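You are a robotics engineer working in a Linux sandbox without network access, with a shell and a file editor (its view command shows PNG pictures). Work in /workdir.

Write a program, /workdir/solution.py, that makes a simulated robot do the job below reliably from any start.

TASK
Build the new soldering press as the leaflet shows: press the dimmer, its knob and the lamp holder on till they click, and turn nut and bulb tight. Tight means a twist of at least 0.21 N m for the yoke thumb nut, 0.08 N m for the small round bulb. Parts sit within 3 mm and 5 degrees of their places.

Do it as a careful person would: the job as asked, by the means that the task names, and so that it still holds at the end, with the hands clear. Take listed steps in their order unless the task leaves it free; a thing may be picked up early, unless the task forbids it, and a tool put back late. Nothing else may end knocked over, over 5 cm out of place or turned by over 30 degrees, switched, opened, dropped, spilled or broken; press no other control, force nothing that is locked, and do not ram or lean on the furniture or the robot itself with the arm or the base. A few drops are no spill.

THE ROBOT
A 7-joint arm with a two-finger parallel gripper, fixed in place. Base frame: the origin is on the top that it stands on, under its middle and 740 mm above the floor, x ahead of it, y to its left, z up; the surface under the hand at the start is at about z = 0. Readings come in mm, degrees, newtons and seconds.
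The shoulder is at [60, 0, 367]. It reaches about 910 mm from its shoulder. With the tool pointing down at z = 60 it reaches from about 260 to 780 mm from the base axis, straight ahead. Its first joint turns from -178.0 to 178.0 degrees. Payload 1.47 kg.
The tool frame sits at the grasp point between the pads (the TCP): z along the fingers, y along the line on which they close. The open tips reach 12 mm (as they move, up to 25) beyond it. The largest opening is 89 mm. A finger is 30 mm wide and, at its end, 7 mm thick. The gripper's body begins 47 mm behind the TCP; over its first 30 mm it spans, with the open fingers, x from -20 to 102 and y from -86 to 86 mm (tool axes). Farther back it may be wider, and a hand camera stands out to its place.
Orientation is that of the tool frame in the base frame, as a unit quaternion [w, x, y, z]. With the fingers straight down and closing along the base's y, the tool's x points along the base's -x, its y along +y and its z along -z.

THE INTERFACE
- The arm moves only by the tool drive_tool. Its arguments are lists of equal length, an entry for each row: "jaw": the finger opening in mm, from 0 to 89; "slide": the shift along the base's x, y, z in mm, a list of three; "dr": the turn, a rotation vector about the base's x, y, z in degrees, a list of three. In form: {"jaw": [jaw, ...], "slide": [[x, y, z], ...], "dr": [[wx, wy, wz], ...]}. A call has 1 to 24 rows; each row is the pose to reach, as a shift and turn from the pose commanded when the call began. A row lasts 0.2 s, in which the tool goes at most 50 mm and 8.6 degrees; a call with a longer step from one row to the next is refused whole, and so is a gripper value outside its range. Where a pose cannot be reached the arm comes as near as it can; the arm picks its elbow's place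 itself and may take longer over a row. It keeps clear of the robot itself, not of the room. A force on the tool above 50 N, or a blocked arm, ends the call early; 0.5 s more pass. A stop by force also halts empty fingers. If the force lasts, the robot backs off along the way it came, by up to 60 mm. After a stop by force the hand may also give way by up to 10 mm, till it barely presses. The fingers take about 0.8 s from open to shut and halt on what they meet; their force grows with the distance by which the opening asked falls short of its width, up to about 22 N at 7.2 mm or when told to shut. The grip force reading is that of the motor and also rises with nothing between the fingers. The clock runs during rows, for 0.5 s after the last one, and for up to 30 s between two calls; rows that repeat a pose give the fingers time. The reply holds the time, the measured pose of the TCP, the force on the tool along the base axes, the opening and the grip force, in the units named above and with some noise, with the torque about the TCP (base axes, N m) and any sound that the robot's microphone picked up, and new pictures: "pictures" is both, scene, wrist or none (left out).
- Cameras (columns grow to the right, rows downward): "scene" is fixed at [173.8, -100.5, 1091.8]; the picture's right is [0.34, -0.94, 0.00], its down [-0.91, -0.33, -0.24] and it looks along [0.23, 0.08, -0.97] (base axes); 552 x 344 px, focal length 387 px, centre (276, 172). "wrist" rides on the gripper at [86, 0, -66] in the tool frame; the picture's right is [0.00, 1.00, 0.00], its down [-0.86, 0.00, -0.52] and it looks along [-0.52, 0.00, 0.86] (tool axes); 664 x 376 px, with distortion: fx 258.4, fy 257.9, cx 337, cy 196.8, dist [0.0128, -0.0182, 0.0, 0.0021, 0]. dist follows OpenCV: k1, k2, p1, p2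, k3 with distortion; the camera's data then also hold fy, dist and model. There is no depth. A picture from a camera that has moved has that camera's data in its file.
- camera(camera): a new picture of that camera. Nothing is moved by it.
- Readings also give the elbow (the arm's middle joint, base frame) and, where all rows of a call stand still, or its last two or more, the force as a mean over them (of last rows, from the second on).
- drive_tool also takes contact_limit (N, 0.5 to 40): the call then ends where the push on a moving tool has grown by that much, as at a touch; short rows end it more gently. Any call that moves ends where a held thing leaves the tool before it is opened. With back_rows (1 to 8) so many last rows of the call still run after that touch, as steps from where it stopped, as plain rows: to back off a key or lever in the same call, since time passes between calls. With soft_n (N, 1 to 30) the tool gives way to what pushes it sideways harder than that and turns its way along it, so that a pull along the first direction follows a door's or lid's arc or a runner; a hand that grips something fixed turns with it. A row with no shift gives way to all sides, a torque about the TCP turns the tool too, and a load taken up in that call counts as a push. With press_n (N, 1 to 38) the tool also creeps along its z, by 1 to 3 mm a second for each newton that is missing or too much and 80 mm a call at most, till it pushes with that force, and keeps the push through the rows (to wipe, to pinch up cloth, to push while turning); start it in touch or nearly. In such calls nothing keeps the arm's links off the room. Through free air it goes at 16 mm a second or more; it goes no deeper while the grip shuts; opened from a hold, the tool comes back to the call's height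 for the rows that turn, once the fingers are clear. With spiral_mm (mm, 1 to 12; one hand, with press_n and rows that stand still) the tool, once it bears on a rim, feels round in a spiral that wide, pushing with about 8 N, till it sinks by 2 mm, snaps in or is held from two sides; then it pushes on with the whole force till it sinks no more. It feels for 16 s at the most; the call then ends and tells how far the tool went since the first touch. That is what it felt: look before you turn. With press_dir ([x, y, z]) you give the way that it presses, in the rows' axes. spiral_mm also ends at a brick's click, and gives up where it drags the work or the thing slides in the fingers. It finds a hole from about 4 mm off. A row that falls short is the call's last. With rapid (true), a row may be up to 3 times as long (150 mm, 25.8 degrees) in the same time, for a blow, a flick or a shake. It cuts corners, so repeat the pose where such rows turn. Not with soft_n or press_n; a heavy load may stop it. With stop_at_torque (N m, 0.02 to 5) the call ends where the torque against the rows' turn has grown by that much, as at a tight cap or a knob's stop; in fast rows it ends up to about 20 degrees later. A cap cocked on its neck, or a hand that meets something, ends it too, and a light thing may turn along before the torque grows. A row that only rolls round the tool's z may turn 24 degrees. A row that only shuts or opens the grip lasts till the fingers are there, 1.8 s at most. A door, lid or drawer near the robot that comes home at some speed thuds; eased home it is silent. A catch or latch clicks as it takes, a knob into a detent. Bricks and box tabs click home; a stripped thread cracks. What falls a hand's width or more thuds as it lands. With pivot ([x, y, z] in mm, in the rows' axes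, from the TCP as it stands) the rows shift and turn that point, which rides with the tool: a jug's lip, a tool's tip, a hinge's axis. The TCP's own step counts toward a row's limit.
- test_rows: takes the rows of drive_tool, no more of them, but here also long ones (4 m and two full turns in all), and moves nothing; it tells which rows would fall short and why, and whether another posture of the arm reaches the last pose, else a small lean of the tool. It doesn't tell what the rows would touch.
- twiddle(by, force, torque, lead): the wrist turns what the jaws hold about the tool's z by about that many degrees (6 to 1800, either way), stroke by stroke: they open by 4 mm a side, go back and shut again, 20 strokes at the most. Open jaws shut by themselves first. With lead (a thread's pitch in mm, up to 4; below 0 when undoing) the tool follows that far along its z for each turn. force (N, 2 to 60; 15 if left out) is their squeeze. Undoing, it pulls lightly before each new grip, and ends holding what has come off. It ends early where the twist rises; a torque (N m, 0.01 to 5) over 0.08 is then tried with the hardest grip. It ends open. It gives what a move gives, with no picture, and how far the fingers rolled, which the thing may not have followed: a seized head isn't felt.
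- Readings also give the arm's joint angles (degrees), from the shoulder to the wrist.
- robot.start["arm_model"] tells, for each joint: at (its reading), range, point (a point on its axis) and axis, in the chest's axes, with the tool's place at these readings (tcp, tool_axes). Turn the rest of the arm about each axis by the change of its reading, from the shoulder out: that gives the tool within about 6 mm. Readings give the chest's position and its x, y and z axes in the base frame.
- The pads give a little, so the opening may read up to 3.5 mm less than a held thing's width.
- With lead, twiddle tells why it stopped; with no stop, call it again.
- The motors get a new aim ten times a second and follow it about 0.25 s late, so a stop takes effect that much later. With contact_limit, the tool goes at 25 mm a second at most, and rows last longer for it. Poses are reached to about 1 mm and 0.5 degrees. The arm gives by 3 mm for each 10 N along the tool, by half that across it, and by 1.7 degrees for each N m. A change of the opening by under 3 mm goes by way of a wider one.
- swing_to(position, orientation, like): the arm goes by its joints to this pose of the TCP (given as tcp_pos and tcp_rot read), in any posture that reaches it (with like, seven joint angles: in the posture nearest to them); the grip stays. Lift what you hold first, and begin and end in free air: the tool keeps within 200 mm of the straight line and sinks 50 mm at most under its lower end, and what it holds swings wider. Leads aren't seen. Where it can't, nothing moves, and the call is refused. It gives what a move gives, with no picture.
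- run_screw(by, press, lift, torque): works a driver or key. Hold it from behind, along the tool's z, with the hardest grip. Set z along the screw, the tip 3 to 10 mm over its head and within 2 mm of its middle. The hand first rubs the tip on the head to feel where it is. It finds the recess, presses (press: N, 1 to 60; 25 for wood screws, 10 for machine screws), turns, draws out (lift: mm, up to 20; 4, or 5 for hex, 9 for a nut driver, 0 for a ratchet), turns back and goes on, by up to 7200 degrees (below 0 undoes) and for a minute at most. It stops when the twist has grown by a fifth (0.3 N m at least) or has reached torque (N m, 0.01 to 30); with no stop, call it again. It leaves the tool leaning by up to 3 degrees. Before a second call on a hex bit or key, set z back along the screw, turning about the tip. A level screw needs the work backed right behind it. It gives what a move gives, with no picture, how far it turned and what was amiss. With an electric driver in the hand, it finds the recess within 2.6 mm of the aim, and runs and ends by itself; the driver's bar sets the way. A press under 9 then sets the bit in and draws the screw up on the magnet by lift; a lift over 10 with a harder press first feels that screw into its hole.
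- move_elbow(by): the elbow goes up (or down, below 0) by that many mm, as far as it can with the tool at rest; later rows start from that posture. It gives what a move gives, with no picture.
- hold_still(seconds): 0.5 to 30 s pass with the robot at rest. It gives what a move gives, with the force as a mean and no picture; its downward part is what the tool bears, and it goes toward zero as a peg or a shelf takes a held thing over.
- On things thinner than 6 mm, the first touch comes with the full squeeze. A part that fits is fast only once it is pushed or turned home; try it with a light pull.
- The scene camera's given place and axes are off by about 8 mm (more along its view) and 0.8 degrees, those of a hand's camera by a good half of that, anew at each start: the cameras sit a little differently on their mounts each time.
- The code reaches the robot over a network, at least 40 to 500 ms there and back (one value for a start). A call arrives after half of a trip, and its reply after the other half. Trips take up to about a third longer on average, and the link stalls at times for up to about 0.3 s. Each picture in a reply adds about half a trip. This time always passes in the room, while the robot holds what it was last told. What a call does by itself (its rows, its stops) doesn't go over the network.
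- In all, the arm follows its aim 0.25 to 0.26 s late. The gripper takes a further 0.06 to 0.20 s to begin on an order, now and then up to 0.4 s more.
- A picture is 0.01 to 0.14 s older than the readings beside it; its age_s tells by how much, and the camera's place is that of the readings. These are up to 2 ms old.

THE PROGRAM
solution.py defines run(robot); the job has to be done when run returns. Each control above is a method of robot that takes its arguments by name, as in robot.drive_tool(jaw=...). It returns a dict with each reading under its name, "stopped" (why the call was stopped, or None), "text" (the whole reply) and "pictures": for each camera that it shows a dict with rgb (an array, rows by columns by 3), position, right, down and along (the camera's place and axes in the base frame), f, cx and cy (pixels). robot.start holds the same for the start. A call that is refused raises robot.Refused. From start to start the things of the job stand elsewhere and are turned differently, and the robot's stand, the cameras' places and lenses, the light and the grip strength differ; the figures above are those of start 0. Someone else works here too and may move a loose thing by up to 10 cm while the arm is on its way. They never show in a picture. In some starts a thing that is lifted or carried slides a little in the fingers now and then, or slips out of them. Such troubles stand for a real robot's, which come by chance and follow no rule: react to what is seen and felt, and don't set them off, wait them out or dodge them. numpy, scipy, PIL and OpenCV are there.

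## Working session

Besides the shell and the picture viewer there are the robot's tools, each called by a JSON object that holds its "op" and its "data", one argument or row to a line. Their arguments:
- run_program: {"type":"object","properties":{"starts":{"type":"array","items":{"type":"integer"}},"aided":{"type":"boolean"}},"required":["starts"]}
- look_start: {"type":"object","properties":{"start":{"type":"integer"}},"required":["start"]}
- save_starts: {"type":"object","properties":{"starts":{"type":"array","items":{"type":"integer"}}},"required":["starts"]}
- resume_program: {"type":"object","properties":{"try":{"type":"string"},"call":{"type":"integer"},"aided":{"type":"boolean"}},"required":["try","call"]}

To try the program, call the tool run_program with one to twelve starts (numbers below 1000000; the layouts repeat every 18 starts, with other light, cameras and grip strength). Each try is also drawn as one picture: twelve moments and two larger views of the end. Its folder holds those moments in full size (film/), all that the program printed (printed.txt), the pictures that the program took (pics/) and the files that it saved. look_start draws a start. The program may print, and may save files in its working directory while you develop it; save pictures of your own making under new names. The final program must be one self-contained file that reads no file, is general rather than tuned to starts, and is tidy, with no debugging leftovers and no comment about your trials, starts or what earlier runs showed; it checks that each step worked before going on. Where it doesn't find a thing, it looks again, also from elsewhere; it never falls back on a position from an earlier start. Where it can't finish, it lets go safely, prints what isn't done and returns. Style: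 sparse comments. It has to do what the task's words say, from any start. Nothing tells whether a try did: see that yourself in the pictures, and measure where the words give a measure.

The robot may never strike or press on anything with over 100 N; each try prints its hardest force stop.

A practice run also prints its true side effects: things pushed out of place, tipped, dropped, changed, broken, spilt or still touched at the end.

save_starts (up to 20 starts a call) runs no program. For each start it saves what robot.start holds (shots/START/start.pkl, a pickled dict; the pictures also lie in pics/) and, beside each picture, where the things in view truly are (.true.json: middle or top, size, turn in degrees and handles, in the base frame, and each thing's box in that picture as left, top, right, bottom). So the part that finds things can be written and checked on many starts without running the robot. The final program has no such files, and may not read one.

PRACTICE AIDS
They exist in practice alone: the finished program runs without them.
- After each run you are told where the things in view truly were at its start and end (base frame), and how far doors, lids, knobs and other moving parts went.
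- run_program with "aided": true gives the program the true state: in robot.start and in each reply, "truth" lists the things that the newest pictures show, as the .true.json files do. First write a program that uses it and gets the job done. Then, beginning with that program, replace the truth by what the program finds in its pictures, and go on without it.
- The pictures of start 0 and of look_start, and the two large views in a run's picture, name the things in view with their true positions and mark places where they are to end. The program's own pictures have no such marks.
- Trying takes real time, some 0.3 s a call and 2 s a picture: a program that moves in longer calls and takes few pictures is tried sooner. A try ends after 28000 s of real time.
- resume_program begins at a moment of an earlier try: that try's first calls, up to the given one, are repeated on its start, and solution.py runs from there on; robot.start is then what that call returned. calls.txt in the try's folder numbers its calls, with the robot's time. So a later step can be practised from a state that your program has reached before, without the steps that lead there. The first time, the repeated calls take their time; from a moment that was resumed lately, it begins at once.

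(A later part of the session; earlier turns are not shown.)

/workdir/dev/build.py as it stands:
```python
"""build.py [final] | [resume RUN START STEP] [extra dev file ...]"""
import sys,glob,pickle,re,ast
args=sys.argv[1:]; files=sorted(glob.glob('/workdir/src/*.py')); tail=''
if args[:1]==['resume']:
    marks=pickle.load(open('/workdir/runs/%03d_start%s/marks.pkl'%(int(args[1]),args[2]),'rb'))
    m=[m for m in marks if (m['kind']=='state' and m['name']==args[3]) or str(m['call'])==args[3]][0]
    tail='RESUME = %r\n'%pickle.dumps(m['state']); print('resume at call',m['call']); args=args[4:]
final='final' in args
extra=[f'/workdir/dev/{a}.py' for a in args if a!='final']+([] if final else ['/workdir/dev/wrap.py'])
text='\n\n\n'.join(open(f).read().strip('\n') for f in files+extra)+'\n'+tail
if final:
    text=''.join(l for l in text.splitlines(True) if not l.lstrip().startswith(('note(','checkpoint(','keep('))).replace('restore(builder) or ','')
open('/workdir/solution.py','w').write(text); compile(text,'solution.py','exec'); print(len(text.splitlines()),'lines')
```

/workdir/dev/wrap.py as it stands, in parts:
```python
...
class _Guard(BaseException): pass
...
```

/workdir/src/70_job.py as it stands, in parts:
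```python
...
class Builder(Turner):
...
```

{"op": "run_program", "data": {
  "starts": [116,117,118,119,120,121,122,123,124,125,126,127]
}}

```text
start 116: the program ran to its end; ended at 1072 s after 591 calls; force stops 0; side effects: none; picture: runs/039_start116/film.png
truly, at the start (base frame, mm): pegged anvil middle [58.0, 343.0, 19.0], turned -24.0 degrees; plug nest middle [137.0, 430.0, 6.0], turned -57.0 degrees; guide rod middle [381.0, 634.0, 103.0], turned -99.0 degrees; nylon spacer middle [257.0, 654.0, 43.0], turned -99.0 degrees; return spring middle [317.0, 644.0, 50.0], turned -99.0 degrees; guide rod middle [372.0, 579.0, 103.0], turned -99.0 degrees; nylon spacer middle [249.0, 598.0, 43.0], turned -99.0 degrees; return spring middle [308.0, 589.0, 50.0], turned -99.0 degrees; pine carriage middle [462.0, 443.0, 17.0], turned -86.0 degrees; top yoke middle [419.0, 306.0, 6.0], turned -100.0 degrees; heat guard middle [132.0, 260.0, 16.0], turned 4.0 degrees; press iron middle [451.0, 595.0, 138.0], turned -99.0 degrees; yoke thumb nut middle [349.0, 190.0, 8.0], turned -38.0 degrees; dimmer unit middle [480.0, 193.0, 16.0], turned -139.0 degrees; heat knob middle [167.0, 162.0, 9.0], turned 93.0 degrees; plug-in lamp holder middle [433.0, 28.0, 21.0], turned -161.0 degrees
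truly, at the end (base frame, mm): pegged anvil middle [234.0, 355.0, 39.0], turned 90.0 degrees; plug nest middle [235.0, 355.0, 56.0], turned -89.0 degrees; guide rod middle [381.0, 634.0, 103.0], turned -99.0 degrees; nylon spacer middle [257.0, 654.0, 43.0], turned -99.0 degrees; return spring middle [317.0, 644.0, 50.0], turned -99.0 degrees; guide rod middle [372.0, 579.0, 103.0], turned -99.0 degrees; nylon spacer middle [249.0, 598.0, 43.0], turned -99.0 degrees; return spring middle [308.0, 589.0, 50.0], turned -99.0 degrees; pine carriage middle [462.0, 443.0, 17.0], turned -86.0 degrees; top yoke middle [419.0, 306.0, 6.0], turned -100.0 degrees; heat guard middle [132.0, 260.0, 16.0], turned 4.0 degrees; press iron middle [451.0, 595.0, 138.0], turned -99.0 degrees; yoke thumb nut middle [349.0, 190.0, 8.0], turned -38.0 degrees; dimmer unit middle [236.0, 435.0, 36.0], turned -90.0 degrees; heat knob middle [225.0, 435.0, 49.0], turned -158.0 degrees; plug-in lamp holder middle [433.0, 28.0, 21.0], turned -161.0 degrees
holder: the holder is not to be seen
holder: the holder is not to be seen
holder: the holder is not to be seen
holder: the holder is not to be seen
holder: the holder is not to be seen
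holder: the holder is not to be seen
Not done: holder, bulb, left rod, right rod, left spacer, right spacer, left spring, right spring, carriage, yoke, nut, guard, iron

start 117: the program ran to its end; ended at 1618 s after 1013 calls; force stops 0; side effects: none; picture: runs/039_start117/film.png
truly, at the start (base frame, mm): pegged anvil middle [772.0, -105.0, 19.0], turned -35.0 degrees; plug nest middle [696.0, -200.0, 6.0], turned -27.0 degrees; guide rod middle [373.0, 149.0, 103.0], turned -41.0 degrees; nylon spacer middle [292.0, 55.0, 43.0], turned -41.0 degrees; return spring middle [331.0, 100.0, 50.0], turned -41.0 degrees; guide rod middle [416.0, 113.0, 103.0], turned -41.0 degrees; nylon spacer middle [334.0, 18.0, 43.0], turned -41.0 degrees; return spring middle [373.0, 64.0, 50.0], turned -41.0 degrees; pine carriage middle [575.0, 80.0, 17.0], turned -48.0 degrees; top yoke middle [659.0, -75.0, 6.0], turned 128.0 degrees; heat guard middle [534.0, -448.0, 16.0], turned 151.0 degrees; press iron middle [443.0, 188.0, 138.0], turned -41.0 degrees; yoke thumb nut middle [619.0, -253.0, 8.0], turned 119.0 degrees; dimmer unit middle [406.0, -270.0, 16.0], turned -57.0 degrees; heat knob middle [688.0, 11.0, 9.0], turned -76.0 degrees; plug-in lamp holder middle [582.0, -16.0, 18.0], turned 80.0 degrees
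truly, at the end (base frame, mm): pegged anvil middle [480.0, -149.0, 39.0], turned -45.0 degrees; plug nest middle [480.0, -148.0, 56.0], turned -45.0 degrees; guide rod middle [485.0, -85.0, 119.0], turned -166.0 degrees; nylon spacer middle [485.0, -85.0, 69.0], turned -150.0 degrees; return spring middle [485.0, -85.0, 102.0], turned -135.0 degrees; guide rod middle [543.0, -145.0, 119.0], turned -29.0 degrees; nylon spacer middle [544.0, -145.0, 69.0], turned -27.0 degrees; return spring middle [544.0, -145.0, 102.0], turned -150.0 degrees; pine carriage middle [494.0, -135.0, 138.0], turned -46.0 degrees; top yoke middle [530.0, -99.0, 206.0], turned -48.0 degrees; heat guard middle [480.0, -148.0, 151.0], turned 0.0 degrees; press iron middle [480.0, -149.0, 175.0], turned -166.0 degrees; yoke thumb nut middle [546.0, -83.0, 220.0], turned 109.0 degrees; dimmer unit middle [425.0, -91.0, 36.0], turned -45.0 degrees; heat knob middle [417.0, -99.0, 49.0], turned 44.0 degrees; plug-in lamp holder middle [539.0, -207.0, 43.0], turned -124.0 degrees
holder: no clear way
guard: the guard slipped out of the fingers
The press is built.

start 118: the program ran to its end; ended at 1735 s after 1021 calls; force stops 0; side effects: none; picture: runs/039_start118/film.png
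truly, at the start (base frame, mm): pegged anvil middle [169.0, -227.0, 19.0], turned 75.0 degrees; plug nest middle [390.0, -131.0, 6.0], turned -87.0 degrees; guide rod middle [742.0, -331.0, 103.0], turned -172.0 degrees; nylon spacer middle [725.0, -207.0, 43.0], turned -172.0 degrees; return spring middle [733.0, -266.0, 50.0], turned -172.0 degrees; guide rod middle [686.0, -338.0, 103.0], turned -172.0 degrees; nylon spacer middle [669.0, -214.0, 43.0], turned -172.0 degrees; return spring middle [677.0, -274.0, 50.0], turned -172.0 degrees; pine carriage middle [549.0, -440.0, 17.0], turned -178.0 degrees; top yoke middle [402.0, -445.0, 6.0], turned 175.0 degrees; heat guard middle [152.0, -271.0, 16.0], turned -123.0 degrees; press iron middle [724.0, -409.0, 138.0], turned -172.0 degrees; yoke thumb nut middle [302.0, -471.0, 8.0], turned -150.0 degrees; dimmer unit middle [267.0, -265.0, 16.0], turned 166.0 degrees; heat knob middle [306.0, -165.0, 9.0], turned 148.0 degrees; plug-in lamp holder middle [370.0, -368.0, 18.0], turned 0.0 degrees
truly, at the end (base frame, mm): pegged anvil middle [455.0, -234.0, 39.0], turned -180.0 degrees; plug nest middle [455.0, -235.0, 56.0], turned -180.0 degrees; guide rod middle [498.0, -283.0, 119.0], turned 105.0 degrees; nylon spacer middle [497.0, -282.0, 69.0], turned 164.0 degrees; guide rod middle [414.0, -282.0, 119.0], turned 137.0 degrees; pine carriage middle [456.0, -254.0, 138.0], turned 179.0 degrees; top yoke middle [457.0, -306.0, 206.0], turned 178.0 degrees; heat guard middle [456.0, -235.0, 151.0], turned -66.0 degrees; press iron middle [456.0, -234.0, 175.0], turned -46.0 degrees; yoke thumb nut middle [455.0, -327.0, 220.0], turned 145.0 degrees; dimmer unit middle [535.0, -236.0, 36.0], turned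 -179.0 degrees; heat knob middle [535.0, -225.0, 49.0], turned 13.0 degrees; plug-in lamp holder middle [373.0, -234.0, 43.0], turned 90.0 degrees; small round bulb middle [373.0, -234.0, 80.0], turned 96.0 degrees; new press base middle [455.0, -270.0, 115.0], turned 180.0 degrees; rod stand middle [711.0, -310.0, 65.0], turned -172.0 degrees
anvil: the anvil slipped out of the fingers
The press is built.

start 119: the program ran to its end; ended at 1400 s after 944 calls; force stops 0; side effects: none; picture: runs/039_start119/film.png
truly, at the start (base frame, mm): pegged anvil middle [442.0, 15.0, 19.0], turned -165.0 degrees; plug nest middle [181.0, 209.0, 6.0], turned -171.0 degrees; guide rod middle [701.0, 396.0, 103.0], turned -139.0 degrees; nylon spacer middle [619.0, 490.0, 43.0], turned -139.0 degrees; return spring middle [658.0, 445.0, 50.0], turned -139.0 degrees; guide rod middle [658.0, 359.0, 103.0], turned -139.0 degrees; nylon spacer middle [576.0, 453.0, 43.0], turned -139.0 degrees; return spring middle [616.0, 408.0, 50.0], turned -139.0 degrees; pine carriage middle [663.0, 161.0, 17.0], turned -134.0 degrees; top yoke middle [571.0, 36.0, 6.0], turned -175.0 degrees; heat guard middle [337.0, 89.0, 16.0], turned -128.0 degrees; press iron middle [729.0, 321.0, 138.0], turned -139.0 degrees; yoke thumb nut middle [366.0, 282.0, 8.0], turned -78.0 degrees; dimmer unit middle [413.0, 345.0, 16.0], turned 0.0 degrees; heat knob middle [409.0, 55.0, 9.0], turned -138.0 degrees; plug-in lamp holder middle [517.0, 1.0, 18.0], turned 7.0 degrees
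truly, at the end (base frame, mm): pegged anvil middle [487.0, 226.0, 39.0], turned -135.0 degrees; plug nest middle [488.0, 226.0, 56.0], turned -135.0 degrees; guide rod middle [551.0, 223.0, 119.0], turned 135.0 degrees; nylon spacer middle [551.0, 223.0, 69.0], turned 150.0 degrees; return spring middle [551.0, 223.0, 102.0], turned 120.0 degrees; guide rod middle [492.0, 163.0, 119.0], turned 164.0 degrees; nylon spacer middle [491.0, 163.0, 69.0], turned -45.0 degrees; return spring middle [491.0, 163.0, 102.0], turned 135.0 degrees; pine carriage middle [502.0, 213.0, 138.0], turned -135.0 degrees; top yoke middle [538.0, 176.0, 206.0], turned -135.0 degrees; heat guard middle [487.0, 228.0, 151.0], turned -173.0 degrees; press iron middle [487.0, 228.0, 175.0], turned 150.0 degrees; yoke thumb nut middle [553.0, 161.0, 220.0], turned -114.0 degrees; dimmer unit middle [545.0, 282.0, 36.0], turned -135.0 degrees; heat knob middle [538.0, 290.0, 49.0], turned 56.0 degrees; plug-in lamp holder middle [429.0, 169.0, 43.0], turned 95.0 degrees
nut: the nut is not between the fingers
The press is built.

start 120: the program ran to its end; ended at 1589 s after 986 calls; force stops 1, the hardest at 50 N; side effects: none; picture: runs/039_start120/film.png
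truly, at the start (base frame, mm): pegged anvil middle [277.0, -183.0, 19.0], turned 61.0 degrees; plug nest middle [509.0, 103.0, 6.0], turned -14.0 degrees; guide rod middle [338.0, 152.0, 103.0], turned -36.0 degrees; nylon spacer middle [265.0, 50.0, 43.0], turned -36.0 degrees; return spring middle [300.0, 99.0, 50.0], turned -36.0 degrees; guide rod middle [384.0, 119.0, 103.0], turned -36.0 degrees; nylon spacer middle [311.0, 17.0, 43.0], turned -36.0 degrees; return spring middle [346.0, 66.0, 50.0], turned -36.0 degrees; pine carriage middle [609.0, 6.0, 17.0], turned 160.0 degrees; top yoke middle [440.0, -260.0, 6.0], turned 127.0 degrees; heat guard middle [677.0, -70.0, 16.0], turned 131.0 degrees; press iron middle [405.0, 196.0, 138.0], turned -36.0 degrees; yoke thumb nut middle [377.0, -177.0, 8.0], turned 147.0 degrees; dimmer unit middle [495.0, -377.0, 16.0], turned -116.0 degrees; heat knob middle [583.0, -245.0, 9.0], turned 30.0 degrees; plug-in lamp holder middle [634.0, -146.0, 21.0], turned -28.0 degrees
truly, at the end (base frame, mm): pegged anvil middle [446.0, -116.0, 39.0], turned -46.0 degrees; plug nest middle [446.0, -116.0, 56.0], turned -46.0 degrees; guide rod middle [509.0, -113.0, 119.0], turned -59.0 degrees; nylon spacer middle [510.0, -113.0, 69.0], turned -92.0 degrees; return spring middle [510.0, -113.0, 102.0], turned -137.0 degrees; pine carriage middle [460.0, -101.0, 138.0], turned -48.0 degrees; top yoke middle [498.0, -66.0, 206.0], turned -50.0 degrees; heat guard middle [446.0, -115.0, 151.0], turned 84.0 degrees; press iron middle [446.0, -116.0, 175.0], turned -167.0 degrees; yoke thumb nut middle [514.0, -52.0, 220.0], turned -82.0 degrees; dimmer unit middle [393.0, -57.0, 36.0], turned -46.0 degrees; heat knob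 middle [385.0, -64.0, 49.0], turned 132.0 degrees; plug-in lamp holder middle [503.0, -175.0, 43.0], turned -119.0 degrees; small round bulb middle [503.0, -175.0, 80.0], turned 154.0 degrees; new press base middle [472.0, -91.0, 115.0], turned -46.0 degrees
nest: stopped on the way: the force on the tool passed its limit at 50 N (the readings are from after the stop); the commanded pose is now the measured one
The press is built.

start 121: the program ran to its end; ended at 1433 s after 846 calls; force stops 0; side effects: none; picture: runs/039_start121/film.png
truly, at the start (base frame, mm): pegged anvil middle [426.0, 257.0, 19.0], turned -158.0 degrees; plug nest middle [442.0, -81.0, 6.0], turned -148.0 degrees; guide rod middle [758.0, 274.0, 103.0], turned -138.0 degrees; nylon spacer middle [674.0, 367.0, 43.0], turned -138.0 degrees; return spring middle [714.0, 322.0, 50.0], turned -138.0 degrees; guide rod middle [717.0, 237.0, 103.0], turned -138.0 degrees; nylon spacer middle [633.0, 329.0, 43.0], turned -138.0 degrees; return spring middle [673.0, 285.0, 50.0], turned -138.0 degrees; pine carriage middle [680.0, 72.0, 17.0], turned -60.0 degrees; top yoke middle [581.0, -76.0, 6.0], turned -123.0 degrees; heat guard middle [256.0, 68.0, 16.0], turned -147.0 degrees; press iron middle [788.0, 200.0, 138.0], turned -138.0 degrees; yoke thumb nut middle [333.0, 130.0, 8.0], turned -44.0 degrees; dimmer unit middle [390.0, -24.0, 16.0], turned 84.0 degrees; heat knob middle [514.0, -156.0, 9.0], turned 27.0 degrees; plug-in lamp holder middle [276.0, -36.0, 21.0], turned -158.0 degrees
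truly, at the end (base frame, mm): pegged anvil middle [487.0, 157.0, 39.0], turned -135.0 degrees; plug nest middle [487.0, 157.0, 56.0], turned 45.0 degrees; guide rod middle [552.0, 151.0, 119.0], turned 150.0 degrees; nylon spacer middle [552.0, 152.0, 69.0], turned -171.0 degrees; return spring middle [551.0, 152.0, 102.0], turned 179.0 degrees; guide rod middle [491.0, 93.0, 119.0], turned 165.0 degrees; nylon spacer middle [491.0, 92.0, 69.0], turned -30.0 degrees; return spring middle [492.0, 93.0, 102.0], turned -75.0 degrees; pine carriage middle [502.0, 143.0, 138.0], turned -136.0 degrees; top yoke middle [538.0, 105.0, 206.0], turned -138.0 degrees; heat guard middle [489.0, 158.0, 151.0], turned -59.0 degrees; press iron middle [489.0, 158.0, 175.0], turned 162.0 degrees; yoke thumb nut middle [553.0, 90.0, 220.0], turned 84.0 degrees; dimmer unit middle [545.0, 211.0, 36.0], turned -135.0 degrees; heat knob middle [538.0, 219.0, 49.0], turned -16.0 degrees; plug-in lamp holder middle [429.0, 98.0, 43.0], turned -113.0 degrees
The press is built.

start 122: the program ran to its end; ended at 1700 s after 881 calls; force stops 0; side effects: none; picture: runs/039_start122/film.png
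truly, at the start (base frame, mm): pegged anvil middle [533.0, -467.0, 19.0], turned -73.0 degrees; plug nest middle [598.0, -293.0, 6.0], turned -1.0 degrees; guide rod middle [343.0, 91.0, 103.0], turned -61.0 degrees; nylon spacer middle [234.0, 30.0, 43.0], turned -61.0 degrees; return spring middle [286.0, 59.0, 50.0], turned -61.0 degrees; guide rod middle [370.0, 42.0, 103.0], turned -61.0 degrees; nylon spacer middle [261.0, -19.0, 43.0], turned -61.0 degrees; return spring middle [314.0, 10.0, 50.0], turned -61.0 degrees; pine carriage middle [528.0, 16.0, 17.0], turned -45.0 degrees; top yoke middle [614.0, -90.0, 6.0], turned -34.0 degrees; heat guard middle [649.0, -352.0, 16.0], turned -110.0 degrees; press iron middle [422.0, 103.0, 138.0], turned -61.0 degrees; yoke thumb nut middle [608.0, -423.0, 8.0], turned -99.0 degrees; dimmer unit middle [349.0, -293.0, 16.0], turned -3.0 degrees; heat knob middle [684.0, -171.0, 9.0], turned -45.0 degrees; plug-in lamp holder middle [583.0, -516.0, 18.0], turned 50.0 degrees
truly, at the end (base frame, mm): pegged anvil middle [445.0, -185.0, 39.0], turned -45.0 degrees; plug nest middle [445.0, -185.0, 56.0], turned -45.0 degrees; guide rod middle [449.0, -120.0, 119.0], turned 180.0 degrees; return spring middle [449.0, -121.0, 102.0], turned 121.0 degrees; guide rod middle [508.0, -180.0, 119.0], turned -30.0 degrees; nylon spacer middle [509.0, -180.0, 69.0], turned -90.0 degrees; return spring middle [509.0, -181.0, 102.0], turned -75.0 degrees; pine carriage middle [458.0, -170.0, 138.0], turned -46.0 degrees; top yoke middle [495.0, -134.0, 206.0], turned -47.0 degrees; heat guard middle [444.0, -183.0, 151.0], turned -95.0 degrees; press iron middle [444.0, -183.0, 175.0], turned -165.0 degrees; yoke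 thumb nut middle [511.0, -119.0, 220.0], turned -135.0 degrees; dimmer unit middle [390.0, -126.0, 36.0], turned -45.0 degrees; heat knob middle [382.0, -134.0, 49.0], turned -85.0 degrees; plug-in lamp holder middle [503.0, -242.0, 43.0], turned -129.0 degrees; small round bulb middle [503.0, -242.0, 80.0], turned -27.0 degrees
The press is built.

start 123: the program ran to its end; ended at 1111 s after 764 calls; force stops 0; side effects: none; picture: runs/039_start123/film.png
truly, at the start (base frame, mm): pegged anvil middle [364.0, -77.0, 19.0], turned 167.0 degrees; plug nest middle [238.0, -170.0, 6.0], turned -54.0 degrees; guide rod middle [716.0, -348.0, 103.0], turned 180.0 degrees; nylon spacer middle [717.0, -223.0, 43.0], turned 180.0 degrees; return spring middle [717.0, -283.0, 50.0], turned 180.0 degrees; guide rod middle [660.0, -348.0, 103.0], turned 180.0 degrees; nylon spacer middle [661.0, -223.0, 43.0], turned 180.0 degrees; return spring middle [661.0, -283.0, 50.0], turned 180.0 degrees; pine carriage middle [551.0, -411.0, 17.0], turned -177.0 degrees; top yoke middle [410.0, -439.0, 6.0], turned -103.0 degrees; heat guard middle [221.0, -282.0, 24.0], turned -176.0 degrees; press iron middle [688.0, -423.0, 138.0], turned 180.0 degrees; yoke thumb nut middle [350.0, -159.0, 8.0], turned 23.0 degrees; dimmer unit middle [296.0, -301.0, 16.0], turned 3.0 degrees; heat knob middle [307.0, -473.0, 9.0], turned 173.0 degrees; plug-in lamp holder middle [276.0, -392.0, 21.0], turned -152.0 degrees
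truly, at the end (base frame, mm): pegged anvil middle [455.0, -234.0, 39.0], turned 0.0 degrees; plug nest middle [456.0, -234.0, 56.0], turned 0.0 degrees; guide rod middle [716.0, -348.0, 103.0], turned 180.0 degrees; nylon spacer middle [717.0, -223.0, 43.0], turned 180.0 degrees; return spring middle [717.0, -283.0, 50.0], turned 180.0 degrees; guide rod middle [660.0, -348.0, 103.0], turned 180.0 degrees; nylon spacer middle [661.0, -223.0, 43.0], turned 180.0 degrees; return spring middle [661.0, -283.0, 50.0], turned 180.0 degrees; pine carriage middle [551.0, -411.0, 17.0], turned -177.0 degrees; top yoke middle [410.0, -439.0, 6.0], turned -103.0 degrees; heat guard middle [221.0, -282.0, 24.0], turned -176.0 degrees; press iron middle [688.0, -423.0, 138.0], turned 180.0 degrees; yoke thumb nut middle [350.0, -159.0, 8.0], turned 23.0 degrees; dimmer unit middle [535.0, -236.0, 36.0], turned -180.0 degrees; heat knob middle [535.0, -225.0, 49.0], turned 113.0 degrees; plug-in lamp holder middle [373.0, -234.0, 43.0], turned -177.0 degrees
bulb: the bulb is not screwed home
bulb: the bulb is not screwed home
bulb: the bulb is not screwed home
bulb: the bulb is not screwed home
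bulb: the bulb is not screwed home
bulb: the bulb is not screwed home
Not done: bulb, left rod, right rod, left spacer, right spacer, left spring, right spring, carriage, yoke, nut, guard, iron

start 124: the program ran to its end; ended at 1742 s after 962 calls; force stops 0; side effects: none; picture: runs/039_start124/film.png
truly, at the start (base frame, mm): pegged anvil middle [372.0, -73.0, 19.0], turned 12.0 degrees; plug nest middle [462.0, -464.0, 6.0], turned -108.0 degrees; guide rod middle [742.0, -264.0, 103.0], turned -179.0 degrees; nylon spacer middle [738.0, -139.0, 43.0], turned -179.0 degrees; return spring middle [740.0, -199.0, 50.0], turned -179.0 degrees; guide rod middle [686.0, -265.0, 103.0], turned -179.0 degrees; nylon spacer middle [683.0, -140.0, 43.0], turned -179.0 degrees; return spring middle [684.0, -200.0, 50.0], turned -179.0 degrees; pine carriage middle [568.0, -430.0, 17.0], turned 85.0 degrees; top yoke middle [380.0, -431.0, 6.0], turned -87.0 degrees; heat guard middle [271.0, -51.0, 16.0], turned 60.0 degrees; press iron middle [716.0, -340.0, 138.0], turned -179.0 degrees; yoke thumb nut middle [298.0, -467.0, 8.0], turned 69.0 degrees; dimmer unit middle [129.0, -549.0, 16.0], turned -19.0 degrees; plug-in lamp holder middle [134.0, -399.0, 21.0], turned 49.0 degrees; small round bulb middle [169.0, -228.0, 37.0], turned 9.0 degrees
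truly, at the end (base frame, mm): pegged anvil middle [450.0, -255.0, 39.0], turned -12.0 degrees; plug nest middle [449.0, -255.0, 56.0], turned 168.0 degrees; guide rod middle [482.0, -311.0, 119.0], turned -88.0 degrees; nylon spacer middle [481.0, -310.0, 69.0], turned 108.0 degrees; return spring middle [481.0, -310.0, 102.0], turned 78.0 degrees; guide rod middle [400.0, -292.0, 119.0], turned 3.0 degrees; nylon spacer middle [399.0, -292.0, 69.0], turned -72.0 degrees; pine carriage middle [447.0, -274.0, 138.0], turned 167.0 degrees; top yoke middle [435.0, -323.0, 206.0], turned 165.0 degrees; heat guard middle [453.0, -253.0, 151.0], turned 121.0 degrees; press iron middle [454.0, -253.0, 175.0], turned -74.0 degrees; yoke thumb nut middle [431.0, -345.0, 220.0], turned 74.0 degrees; dimmer unit middle [528.0, -273.0, 36.0], turned 168.0 degrees; heat knob middle [530.0, -262.0, 49.0], turned 22.0 degrees; plug-in lamp holder middle [370.0, -237.0, 43.0], turned 13.0 degrees; small round bulb middle [370.0, -237.0, 80.0], turned 33.0 degrees
dimmer: the dimmer is no longer there
The press is built.

start 125: the program ran to its end; ended at 1585 s after 965 calls; force stops 0; side effects: none; picture: runs/039_start125/film.png
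truly, at the start (base frame, mm): pegged anvil middle [365.0, -209.0, 19.0], turned -49.0 degrees; plug nest middle [667.0, -151.0, 6.0], turned 154.0 degrees; guide rod middle [386.0, 142.0, 103.0], turned -44.0 degrees; nylon spacer middle [299.0, 52.0, 43.0], turned -44.0 degrees; return spring middle [341.0, 95.0, 50.0], turned -44.0 degrees; guide rod middle [426.0, 103.0, 103.0], turned -44.0 degrees; nylon spacer middle [339.0, 13.0, 43.0], turned -44.0 degrees; return spring middle [381.0, 56.0, 50.0], turned -44.0 degrees; pine carriage middle [540.0, 84.0, 17.0], turned -132.0 degrees; top yoke middle [647.0, -29.0, 6.0], turned -144.0 degrees; heat guard middle [653.0, -368.0, 19.0], turned -112.0 degrees; press iron middle [458.0, 176.0, 138.0], turned -44.0 degrees; yoke thumb nut middle [450.0, -296.0, 8.0], turned -133.0 degrees; dimmer unit middle [611.0, -187.0, 16.0], turned -53.0 degrees; heat knob middle [556.0, -232.0, 9.0], turned 135.0 degrees; plug-in lamp holder middle [590.0, -286.0, 21.0], turned -99.0 degrees
truly, at the end (base frame, mm): pegged anvil middle [445.0, -114.0, 39.0], turned -44.0 degrees; plug nest middle [445.0, -115.0, 56.0], turned 136.0 degrees; guide rod middle [450.0, -49.0, 119.0], turned 16.0 degrees; guide rod middle [508.0, -109.0, 119.0], turned -74.0 degrees; nylon spacer middle [509.0, -109.0, 69.0], turned -90.0 degrees; return spring middle [508.0, -109.0, 102.0], turned -135.0 degrees; pine carriage middle [459.0, -99.0, 139.0], turned -46.0 degrees; top yoke middle [496.0, -62.0, 206.0], turned -47.0 degrees; heat guard middle [444.0, -113.0, 151.0], turned -106.0 degrees; press iron middle [445.0, -114.0, 175.0], turned -164.0 degrees; yoke thumb nut middle [510.0, -48.0, 220.0], turned 68.0 degrees; dimmer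 unit middle [390.0, -56.0, 36.0], turned -45.0 degrees; heat knob middle [382.0, -64.0, 49.0], turned -87.0 degrees; plug-in lamp holder middle [503.0, -172.0, 43.0], turned -70.0 degrees; small round bulb middle [503.0, -172.0, 80.0], turned -173.0 degrees; new press base middle [470.0, -88.0, 115.0], turned -45.0 degrees
yoke: the yoke slipped out of the fingers
nut: the nut slipped out of the fingers
The press is built.

start 126: the program ran to its end; ended at 1420 s after 808 calls; force stops 0; side effects: none; picture: runs/039_start126/film.png
truly, at the start (base frame, mm): pegged anvil middle [452.0, -175.0, 19.0], turned -51.0 degrees; plug nest middle [540.0, -206.0, 6.0], turned 63.0 degrees; guide rod middle [284.0, 242.0, 103.0], turned -47.0 degrees; nylon spacer middle [193.0, 156.0, 43.0], turned -47.0 degrees; return spring middle [237.0, 197.0, 50.0], turned -47.0 degrees; guide rod middle [322.0, 201.0, 103.0], turned -47.0 degrees; nylon spacer middle [231.0, 115.0, 43.0], turned -47.0 degrees; return spring middle [275.0, 156.0, 50.0], turned -47.0 degrees; pine carriage middle [487.0, 119.0, 17.0], turned -34.0 degrees; top yoke middle [598.0, 5.0, 6.0], turned -6.0 degrees; heat guard middle [530.0, -129.0, 16.0], turned -160.0 degrees; press iron middle [357.0, 273.0, 138.0], turned -47.0 degrees; yoke thumb nut middle [341.0, -141.0, 8.0], turned -97.0 degrees; dimmer unit middle [441.0, -282.0, 16.0], turned 96.0 degrees; heat knob middle [396.0, 178.0, 9.0], turned -141.0 degrees; plug-in lamp holder middle [535.0, -265.0, 21.0], turned -106.0 degrees
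truly, at the end (base frame, mm): pegged anvil middle [374.0, -43.0, 39.0], turned -45.0 degrees; plug nest middle [373.0, -43.0, 56.0], turned -44.0 degrees; guide rod middle [379.0, 21.0, 119.0], turned 16.0 degrees; nylon spacer middle [378.0, 21.0, 69.0], turned 0.0 degrees; return spring middle [378.0, 21.0, 102.0], turned -15.0 degrees; guide rod middle [437.0, -39.0, 119.0], turned -60.0 degrees; nylon spacer middle [438.0, -39.0, 69.0], turned -90.0 degrees; return spring middle [438.0, -38.0, 102.0], turned -74.0 degrees; pine carriage middle [387.0, -28.0, 138.0], turned -46.0 degrees; top yoke middle [425.0, 9.0, 206.0], turned -47.0 degrees; heat guard middle [373.0, -41.0, 151.0], turned -148.0 degrees; press iron middle [373.0, -42.0, 175.0], turned 59.0 degrees; yoke thumb nut middle [440.0, 23.0, 220.0], turned 62.0 degrees; dimmer unit middle [319.0, 15.0, 36.0], turned -45.0 degrees; heat knob middle [311.0, 7.0, 49.0], turned -105.0 degrees; plug-in lamp holder middle [432.0, -101.0, 43.0], turned 104.0 degrees
The press is built.

start 127: the program ran to its end; ended at 1617 s after 997 calls; force stops 0; side effects: none; picture: runs/039_start127/film.png
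truly, at the start (base frame, mm): pegged anvil middle [423.0, 245.0, 19.0], turned -123.0 degrees; plug nest middle [221.0, 64.0, 6.0], turned -156.0 degrees; guide rod middle [748.0, 254.0, 103.0], turned -131.0 degrees; nylon spacer middle [653.0, 336.0, 43.0], turned -131.0 degrees; return spring middle [699.0, 297.0, 50.0], turned -131.0 degrees; guide rod middle [712.0, 212.0, 103.0], turned -131.0 degrees; nylon spacer middle [617.0, 293.0, 43.0], turned -131.0 degrees; return spring middle [662.0, 254.0, 50.0], turned -131.0 degrees; pine carriage middle [681.0, 67.0, 17.0], turned -134.0 degrees; top yoke middle [584.0, -34.0, 6.0], turned -131.0 degrees; heat guard middle [243.0, -37.0, 16.0], turned -137.0 degrees; press iron middle [787.0, 184.0, 138.0], turned -131.0 degrees; yoke thumb nut middle [368.0, 196.0, 8.0], turned -32.0 degrees; dimmer unit middle [315.0, 156.0, 16.0], turned 24.0 degrees; heat knob middle [471.0, -59.0, 9.0], turned -144.0 degrees; plug-in lamp holder middle [562.0, -114.0, 21.0], turned 159.0 degrees
truly, at the end (base frame, mm): pegged anvil middle [487.0, 156.0, 39.0], turned -135.0 degrees; plug nest middle [487.0, 157.0, 56.0], turned -135.0 degrees; guide rod middle [552.0, 152.0, 119.0], turned -32.0 degrees; nylon spacer middle [551.0, 152.0, 69.0], turned -180.0 degrees; return spring middle [552.0, 152.0, 102.0], turned 167.0 degrees; guide rod middle [492.0, 93.0, 119.0], turned -124.0 degrees; nylon spacer middle [492.0, 93.0, 69.0], turned 0.0 degrees; return spring middle [492.0, 93.0, 102.0], turned -43.0 degrees; pine carriage middle [503.0, 143.0, 138.0], turned -136.0 degrees; top yoke middle [540.0, 106.0, 206.0], turned -137.0 degrees; heat guard middle [488.0, 158.0, 151.0], turned -81.0 degrees; press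 iron middle [488.0, 158.0, 175.0], turned 165.0 degrees; yoke thumb nut middle [553.0, 90.0, 220.0], turned -175.0 degrees; dimmer unit middle [545.0, 211.0, 36.0], turned -136.0 degrees; heat knob middle [538.0, 219.0, 49.0], turned -138.0 degrees; plug-in lamp holder middle [429.0, 98.0, 43.0], turned -66.0 degrees
dimmer: the dimmer slipped out of the fingers
The press is built.
```

View /workdir/runs/039_start116/film.png

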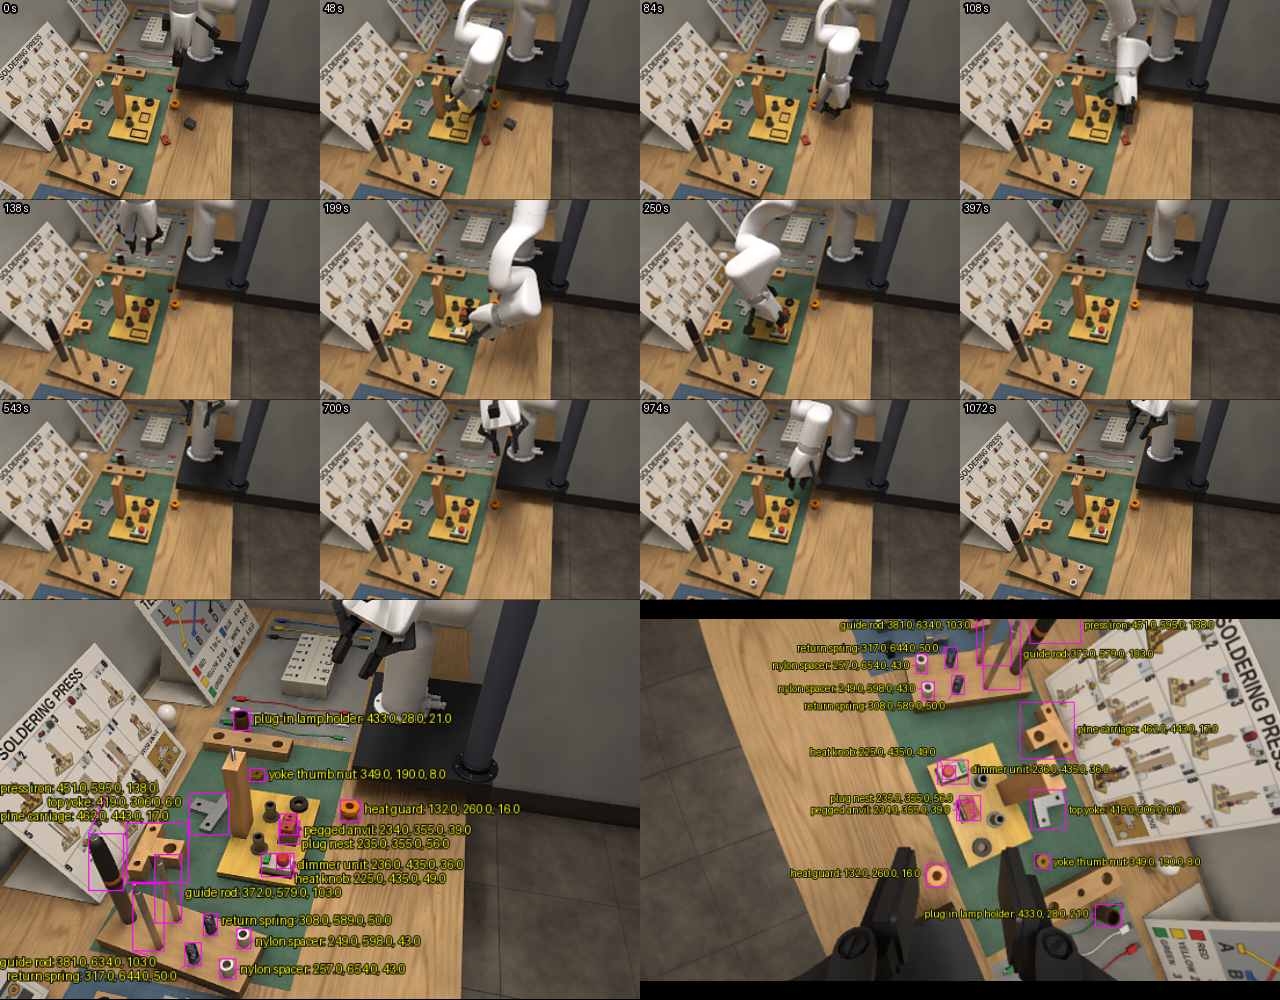

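View /workdir/runs/039_start123/film.png

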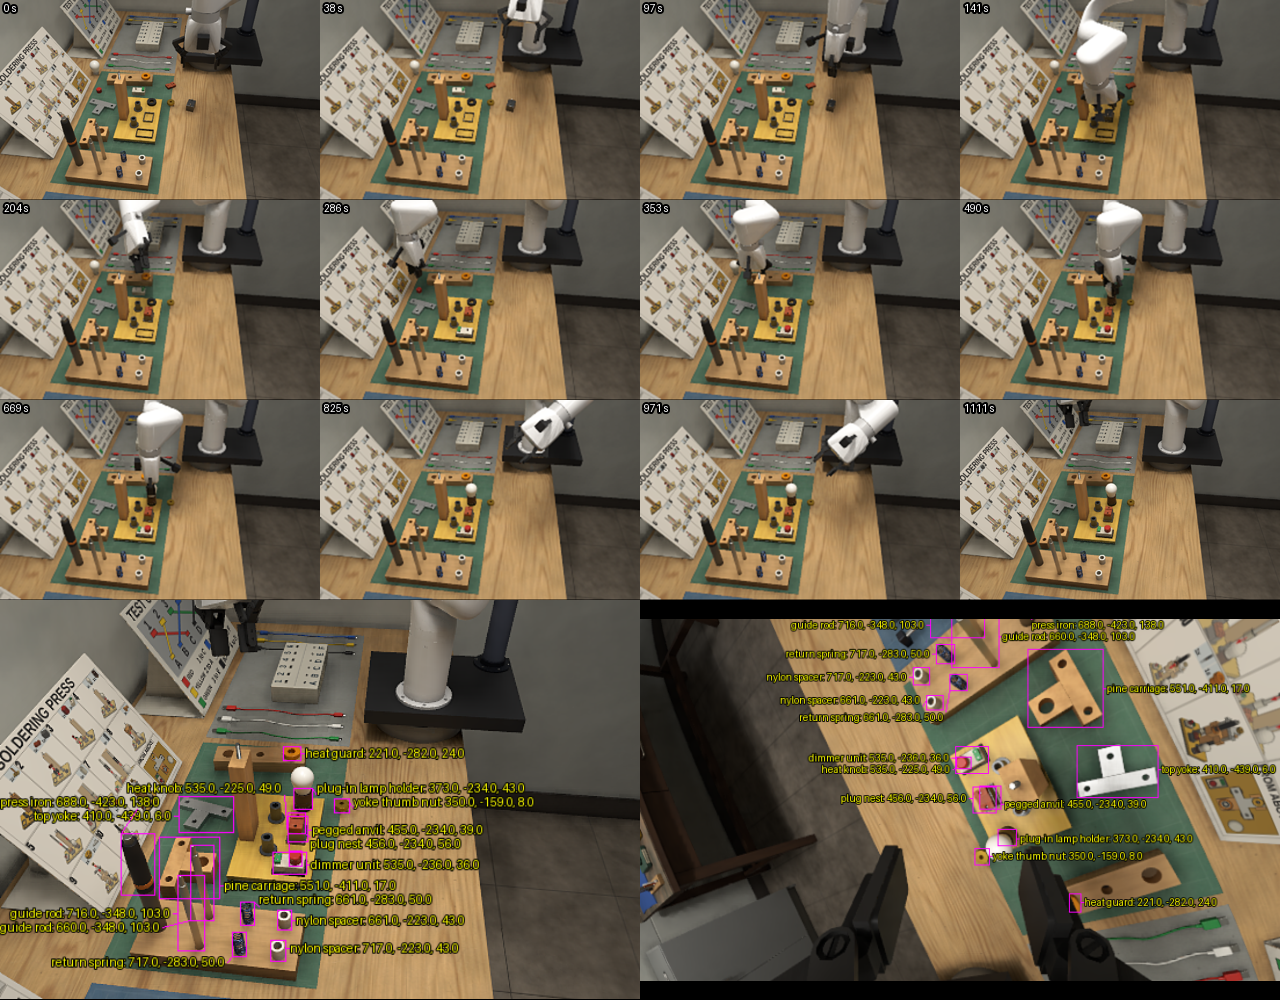

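```bash
cd /workdir; ls runs/039_start116/pics | head -8; ls runs/039_start116/pics | wc -l; cat runs/039_start116/pics/$(ls runs/039_start116/pics | grep json | sed -n 4p); ls runs/039_start123/pics | wc -l; head -40 runs/039_start116/calls.txt | tr '\n' ';'; grep -l "===== holder" runs/03[2-8]_start{8,26,44}/notes.txt
```

```text
000_scene.json
000_scene.png
000_wrist.json
000_wrist.png
004_wrist.json
004_wrist.png
007_wrist.json
007_wrist.png
348
{"position": [112.1, 578.3, 440.6], "right": [0.8693, 0.4943, 0.0015], "down": [0.4943, -0.8693, -0.0037], "along": [-0.0006, 0.0039, -1.0], "f": 258.4, "cx": 337.0, "cy": 196.8, "fy": 257.9, "dist": [0.0128, -0.0182, 0.0, 0.0021, 0], "model": "radial", "age_s": 0.046}244
1 1.2 s drive_tool;2 3.0 s swing_to;3 3.7 s drive_tool;4 3.8 s camera;5 6.6 s drive_tool;6 6.7 s camera;7 9.0 s swing_to;8 9.8 s drive_tool;9 9.9 s camera;10 12.9 s swing_to;11 13.6 s drive_tool;12 13.7 s camera;13 15.4 s swing_to;14 16.2 s drive_tool;15 16.3 s camera;16 18.5 s swing_to;17 19.2 s drive_tool;18 19.3 s camera;19 21.4 s swing_to;20 22.2 s drive_tool;21 22.3 s camera;22 47.7 s swing_to;23 48.5 s drive_tool;24 48.6 s camera;25 50.9 s drive_tool;26 52.7 s swing_to;27 54.5 s swing_to;28 56.2 s drive_tool;29 56.3 s camera;30 58.7 s drive_tool;31 60.4 s swing_to;32 62.1 s swing_to;33 63.5 s drive_tool;34 63.6 s camera;35 66.2 s swing_to;36 67.0 s drive_tool;37 67.1 s camera;38 70.0 s swing_to;39 70.7 s drive_tool;40 70.8 s camera;runs/032_start26/notes.txtgrep: runs/03[2-8]_start8/notes.txt: No such file or directory
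grep: runs/03[2-8]_start44/notes.txt: No such file or directory
```

```bash
cd /workdir && ls dev; cat > dev/upto.py <<'E'
_assemble = Builder.assemble
_count = {}
def _limited(self, step):
    _count[step.part] = _count.get(step.part, 0) + 1
    if step.part == 'left rod' or _count[step.part] > 2: raise _Guard('UPTO')
    return _assemble(self, step)
Builder.assemble = _limited
E
python dev/build.py upto
```

```text
allscenes.py
arm0.py
base0.py
build.py
cal12.pkl
cal12b.pkl
cam.py
colours.pkl
crops.py
dragtest.py
exp1.py
exp2.py
exp3.py
exp4.py
exp5.py
exp6.py
exp7.py
exp8.py
fk0.py
gripview.py
inject.py
k.py
leaf.py
lib.py
m1.py
m2.py
m3.py
m4.py
m5.py
measure.py
mont.py
p.py
pecks.py
rodshow.sh
rodtest.py
show.sh
skip.py
sub.py
sum.sh
survey0.py
t1.py
t10.py
t11.py
t12.py
t13.py
t14.py
t15.py
t16.py
t17.py
t18.py
t19.py
t2.py
t20.py
t21.py
t22.py
t23.py
t24.py
t25.py
t26.py
t27.py
t28.py
t29.py
t3.py
t30.py
t31.py
t32.py
t33.py
t34.py
t35.py
t36.py
t37.py
t38.py
t39.py
t4.py
t40.py
t41.py
t42.py
t43.py
t44.py
t45.py
t46.py
t5.py
t6.py
t7.py
t8.py
t9.py
wrap.py
2376 lines
```

{"op": "run_program", "data": {
  "starts": [116,123,120],
  "aided": true
}}

```text
start 116: the program ran to its end; ended at 617 s after 404 calls; force stops 0; side effects: none; picture: runs/040_start116/film.png
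truly, at the start (base frame, mm): pegged anvil middle [58.0, 343.0, 19.0], turned -24.0 degrees; plug nest middle [137.0, 430.0, 6.0], turned -57.0 degrees; guide rod middle [381.0, 634.0, 103.0], turned -99.0 degrees; nylon spacer middle [257.0, 654.0, 43.0], turned -99.0 degrees; return spring middle [317.0, 644.0, 50.0], turned -99.0 degrees; guide rod middle [372.0, 579.0, 103.0], turned -99.0 degrees; nylon spacer middle [249.0, 598.0, 43.0], turned -99.0 degrees; return spring middle [308.0, 589.0, 50.0], turned -99.0 degrees; pine carriage middle [462.0, 443.0, 17.0], turned -86.0 degrees; top yoke middle [419.0, 306.0, 6.0], turned -100.0 degrees; heat guard middle [132.0, 260.0, 16.0], turned 4.0 degrees; press iron middle [451.0, 595.0, 138.0], turned -99.0 degrees; yoke thumb nut middle [349.0, 190.0, 8.0], turned -38.0 degrees; dimmer unit middle [480.0, 193.0, 16.0], turned -139.0 degrees; heat knob middle [167.0, 162.0, 9.0], turned 93.0 degrees; plug-in lamp holder middle [433.0, 28.0, 21.0], turned -161.0 degrees
truly, at the end (base frame, mm): pegged anvil middle [233.0, 355.0, 39.0], turned 90.0 degrees; plug nest middle [233.0, 355.0, 56.0], turned -90.0 degrees; guide rod middle [381.0, 634.0, 103.0], turned -99.0 degrees; nylon spacer middle [257.0, 654.0, 43.0], turned -99.0 degrees; return spring middle [317.0, 644.0, 50.0], turned -99.0 degrees; guide rod middle [372.0, 579.0, 103.0], turned -99.0 degrees; nylon spacer middle [249.0, 598.0, 43.0], turned -99.0 degrees; return spring middle [308.0, 589.0, 50.0], turned -99.0 degrees; pine carriage middle [462.0, 443.0, 17.0], turned -86.0 degrees; top yoke middle [419.0, 306.0, 6.0], turned -100.0 degrees; heat guard middle [132.0, 260.0, 16.0], turned 4.0 degrees; press iron middle [451.0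, 595.0, 138.0], turned -99.0 degrees; yoke thumb nut middle [349.0, 190.0, 8.0], turned -38.0 degrees; dimmer unit middle [236.0, 435.0, 36.0], turned -89.0 degrees; heat knob middle [225.0, 435.0, 49.0], turned -162.0 degrees; plug-in lamp holder middle [433.0, 28.0, 21.0], turned -161.0 degrees
wall 499 cpu 182 calls 405
                                                      ^^^^^^^^^^^^^^^^^^^^
<run_path>._Guard: UPTO

start 123: the program ran to its end; ended at 586 s after 404 calls; force stops 0; side effects: none; picture: runs/040_start123/film.png
truly, at the start (base frame, mm): pegged anvil middle [364.0, -77.0, 19.0], turned 167.0 degrees; plug nest middle [238.0, -170.0, 6.0], turned -54.0 degrees; guide rod middle [716.0, -348.0, 103.0], turned 180.0 degrees; nylon spacer middle [717.0, -223.0, 43.0], turned 180.0 degrees; return spring middle [717.0, -283.0, 50.0], turned 180.0 degrees; guide rod middle [660.0, -348.0, 103.0], turned 180.0 degrees; nylon spacer middle [661.0, -223.0, 43.0], turned 180.0 degrees; return spring middle [661.0, -283.0, 50.0], turned 180.0 degrees; pine carriage middle [551.0, -411.0, 17.0], turned -177.0 degrees; top yoke middle [410.0, -439.0, 6.0], turned -103.0 degrees; heat guard middle [221.0, -282.0, 24.0], turned -176.0 degrees; press iron middle [688.0, -423.0, 138.0], turned 180.0 degrees; yoke thumb nut middle [350.0, -159.0, 8.0], turned 23.0 degrees; dimmer unit middle [296.0, -301.0, 16.0], turned 3.0 degrees; heat knob middle [307.0, -473.0, 9.0], turned 173.0 degrees; plug-in lamp holder middle [276.0, -392.0, 21.0], turned -152.0 degrees
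truly, at the end (base frame, mm): pegged anvil middle [455.0, -234.0, 39.0], turned -180.0 degrees; plug nest middle [455.0, -234.0, 56.0], turned 0.0 degrees; guide rod middle [716.0, -348.0, 103.0], turned 180.0 degrees; nylon spacer middle [717.0, -223.0, 43.0], turned 180.0 degrees; return spring middle [717.0, -283.0, 50.0], turned 180.0 degrees; guide rod middle [660.0, -348.0, 103.0], turned 180.0 degrees; nylon spacer middle [661.0, -223.0, 43.0], turned 180.0 degrees; return spring middle [661.0, -283.0, 50.0], turned 180.0 degrees; pine carriage middle [551.0, -411.0, 17.0], turned -177.0 degrees; top yoke middle [410.0, -439.0, 6.0], turned -103.0 degrees; heat guard middle [221.0, -282.0, 24.0], turned -176.0 degrees; press iron middle [688.0, -423.0, 138.0], turned 180.0 degrees; yoke thumb nut middle [350.0, -159.0, 8.0], turned 23.0 degrees; dimmer unit middle [535.0, -236.0, 36.0], turned -180.0 degrees; heat knob middle [535.0, -225.0, 49.0], turned -95.0 degrees; plug-in lamp holder middle [373.0, -234.0, 43.0], turned -167.0 degrees
wall 368 cpu 53 calls 405
                                                      ^^^^^^^^^^^^^^^^^^^^
<run_path>._Guard: UPTO

start 120: the program ran to its end; ended at 797 s after 558 calls; force stops 0; side effects: none; picture: runs/040_start120/film.png
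truly, at the start (base frame, mm): pegged anvil middle [277.0, -183.0, 19.0], turned 61.0 degrees; plug nest middle [509.0, 103.0, 6.0], turned -14.0 degrees; guide rod middle [338.0, 152.0, 103.0], turned -36.0 degrees; nylon spacer middle [265.0, 50.0, 43.0], turned -36.0 degrees; return spring middle [300.0, 99.0, 50.0], turned -36.0 degrees; guide rod middle [384.0, 119.0, 103.0], turned -36.0 degrees; nylon spacer middle [311.0, 17.0, 43.0], turned -36.0 degrees; return spring middle [346.0, 66.0, 50.0], turned -36.0 degrees; pine carriage middle [609.0, 6.0, 17.0], turned 160.0 degrees; top yoke middle [440.0, -260.0, 6.0], turned 127.0 degrees; heat guard middle [677.0, -70.0, 16.0], turned 131.0 degrees; press iron middle [405.0, 196.0, 138.0], turned -36.0 degrees; yoke thumb nut middle [377.0, -177.0, 8.0], turned 147.0 degrees; dimmer unit middle [495.0, -377.0, 16.0], turned -116.0 degrees; heat knob middle [583.0, -245.0, 9.0], turned 30.0 degrees; plug-in lamp holder middle [634.0, -146.0, 21.0], turned -28.0 degrees
truly, at the end (base frame, mm): pegged anvil middle [445.0, -114.0, 39.0], turned -45.0 degrees; plug nest middle [445.0, -115.0, 56.0], turned -45.0 degrees; guide rod middle [338.0, 152.0, 103.0], turned -36.0 degrees; nylon spacer middle [265.0, 50.0, 43.0], turned -36.0 degrees; guide rod middle [384.0, 119.0, 103.0], turned -36.0 degrees; nylon spacer middle [311.0, 17.0, 43.0], turned -36.0 degrees; pine carriage middle [609.0, 6.0, 17.0], turned 160.0 degrees; top yoke middle [440.0, -260.0, 6.0], turned 127.0 degrees; heat guard middle [677.0, -70.0, 16.0], turned 131.0 degrees; press iron middle [405.0, 196.0, 138.0], turned -36.0 degrees; yoke thumb nut middle [377.0, -177.0, 8.0], turned 147.0 degrees; dimmer unit middle [390.0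, -56.0, 36.0], turned -45.0 degrees; heat knob middle [382.0, -63.0, 49.0], turned -152.0 degrees; plug-in lamp holder middle [503.0, -172.0, 43.0], turned 16.0 degrees; small round bulb middle [503.0, -172.0, 80.0], turned 150.0 degrees; new press base middle [470.0, -88.0, 115.0], turned -45.0 degrees
wall 494 cpu 79 calls 559
                                                      ^^^^^^^^^^^^^^^^^^^^
<run_path>._Guard: UPTO
```

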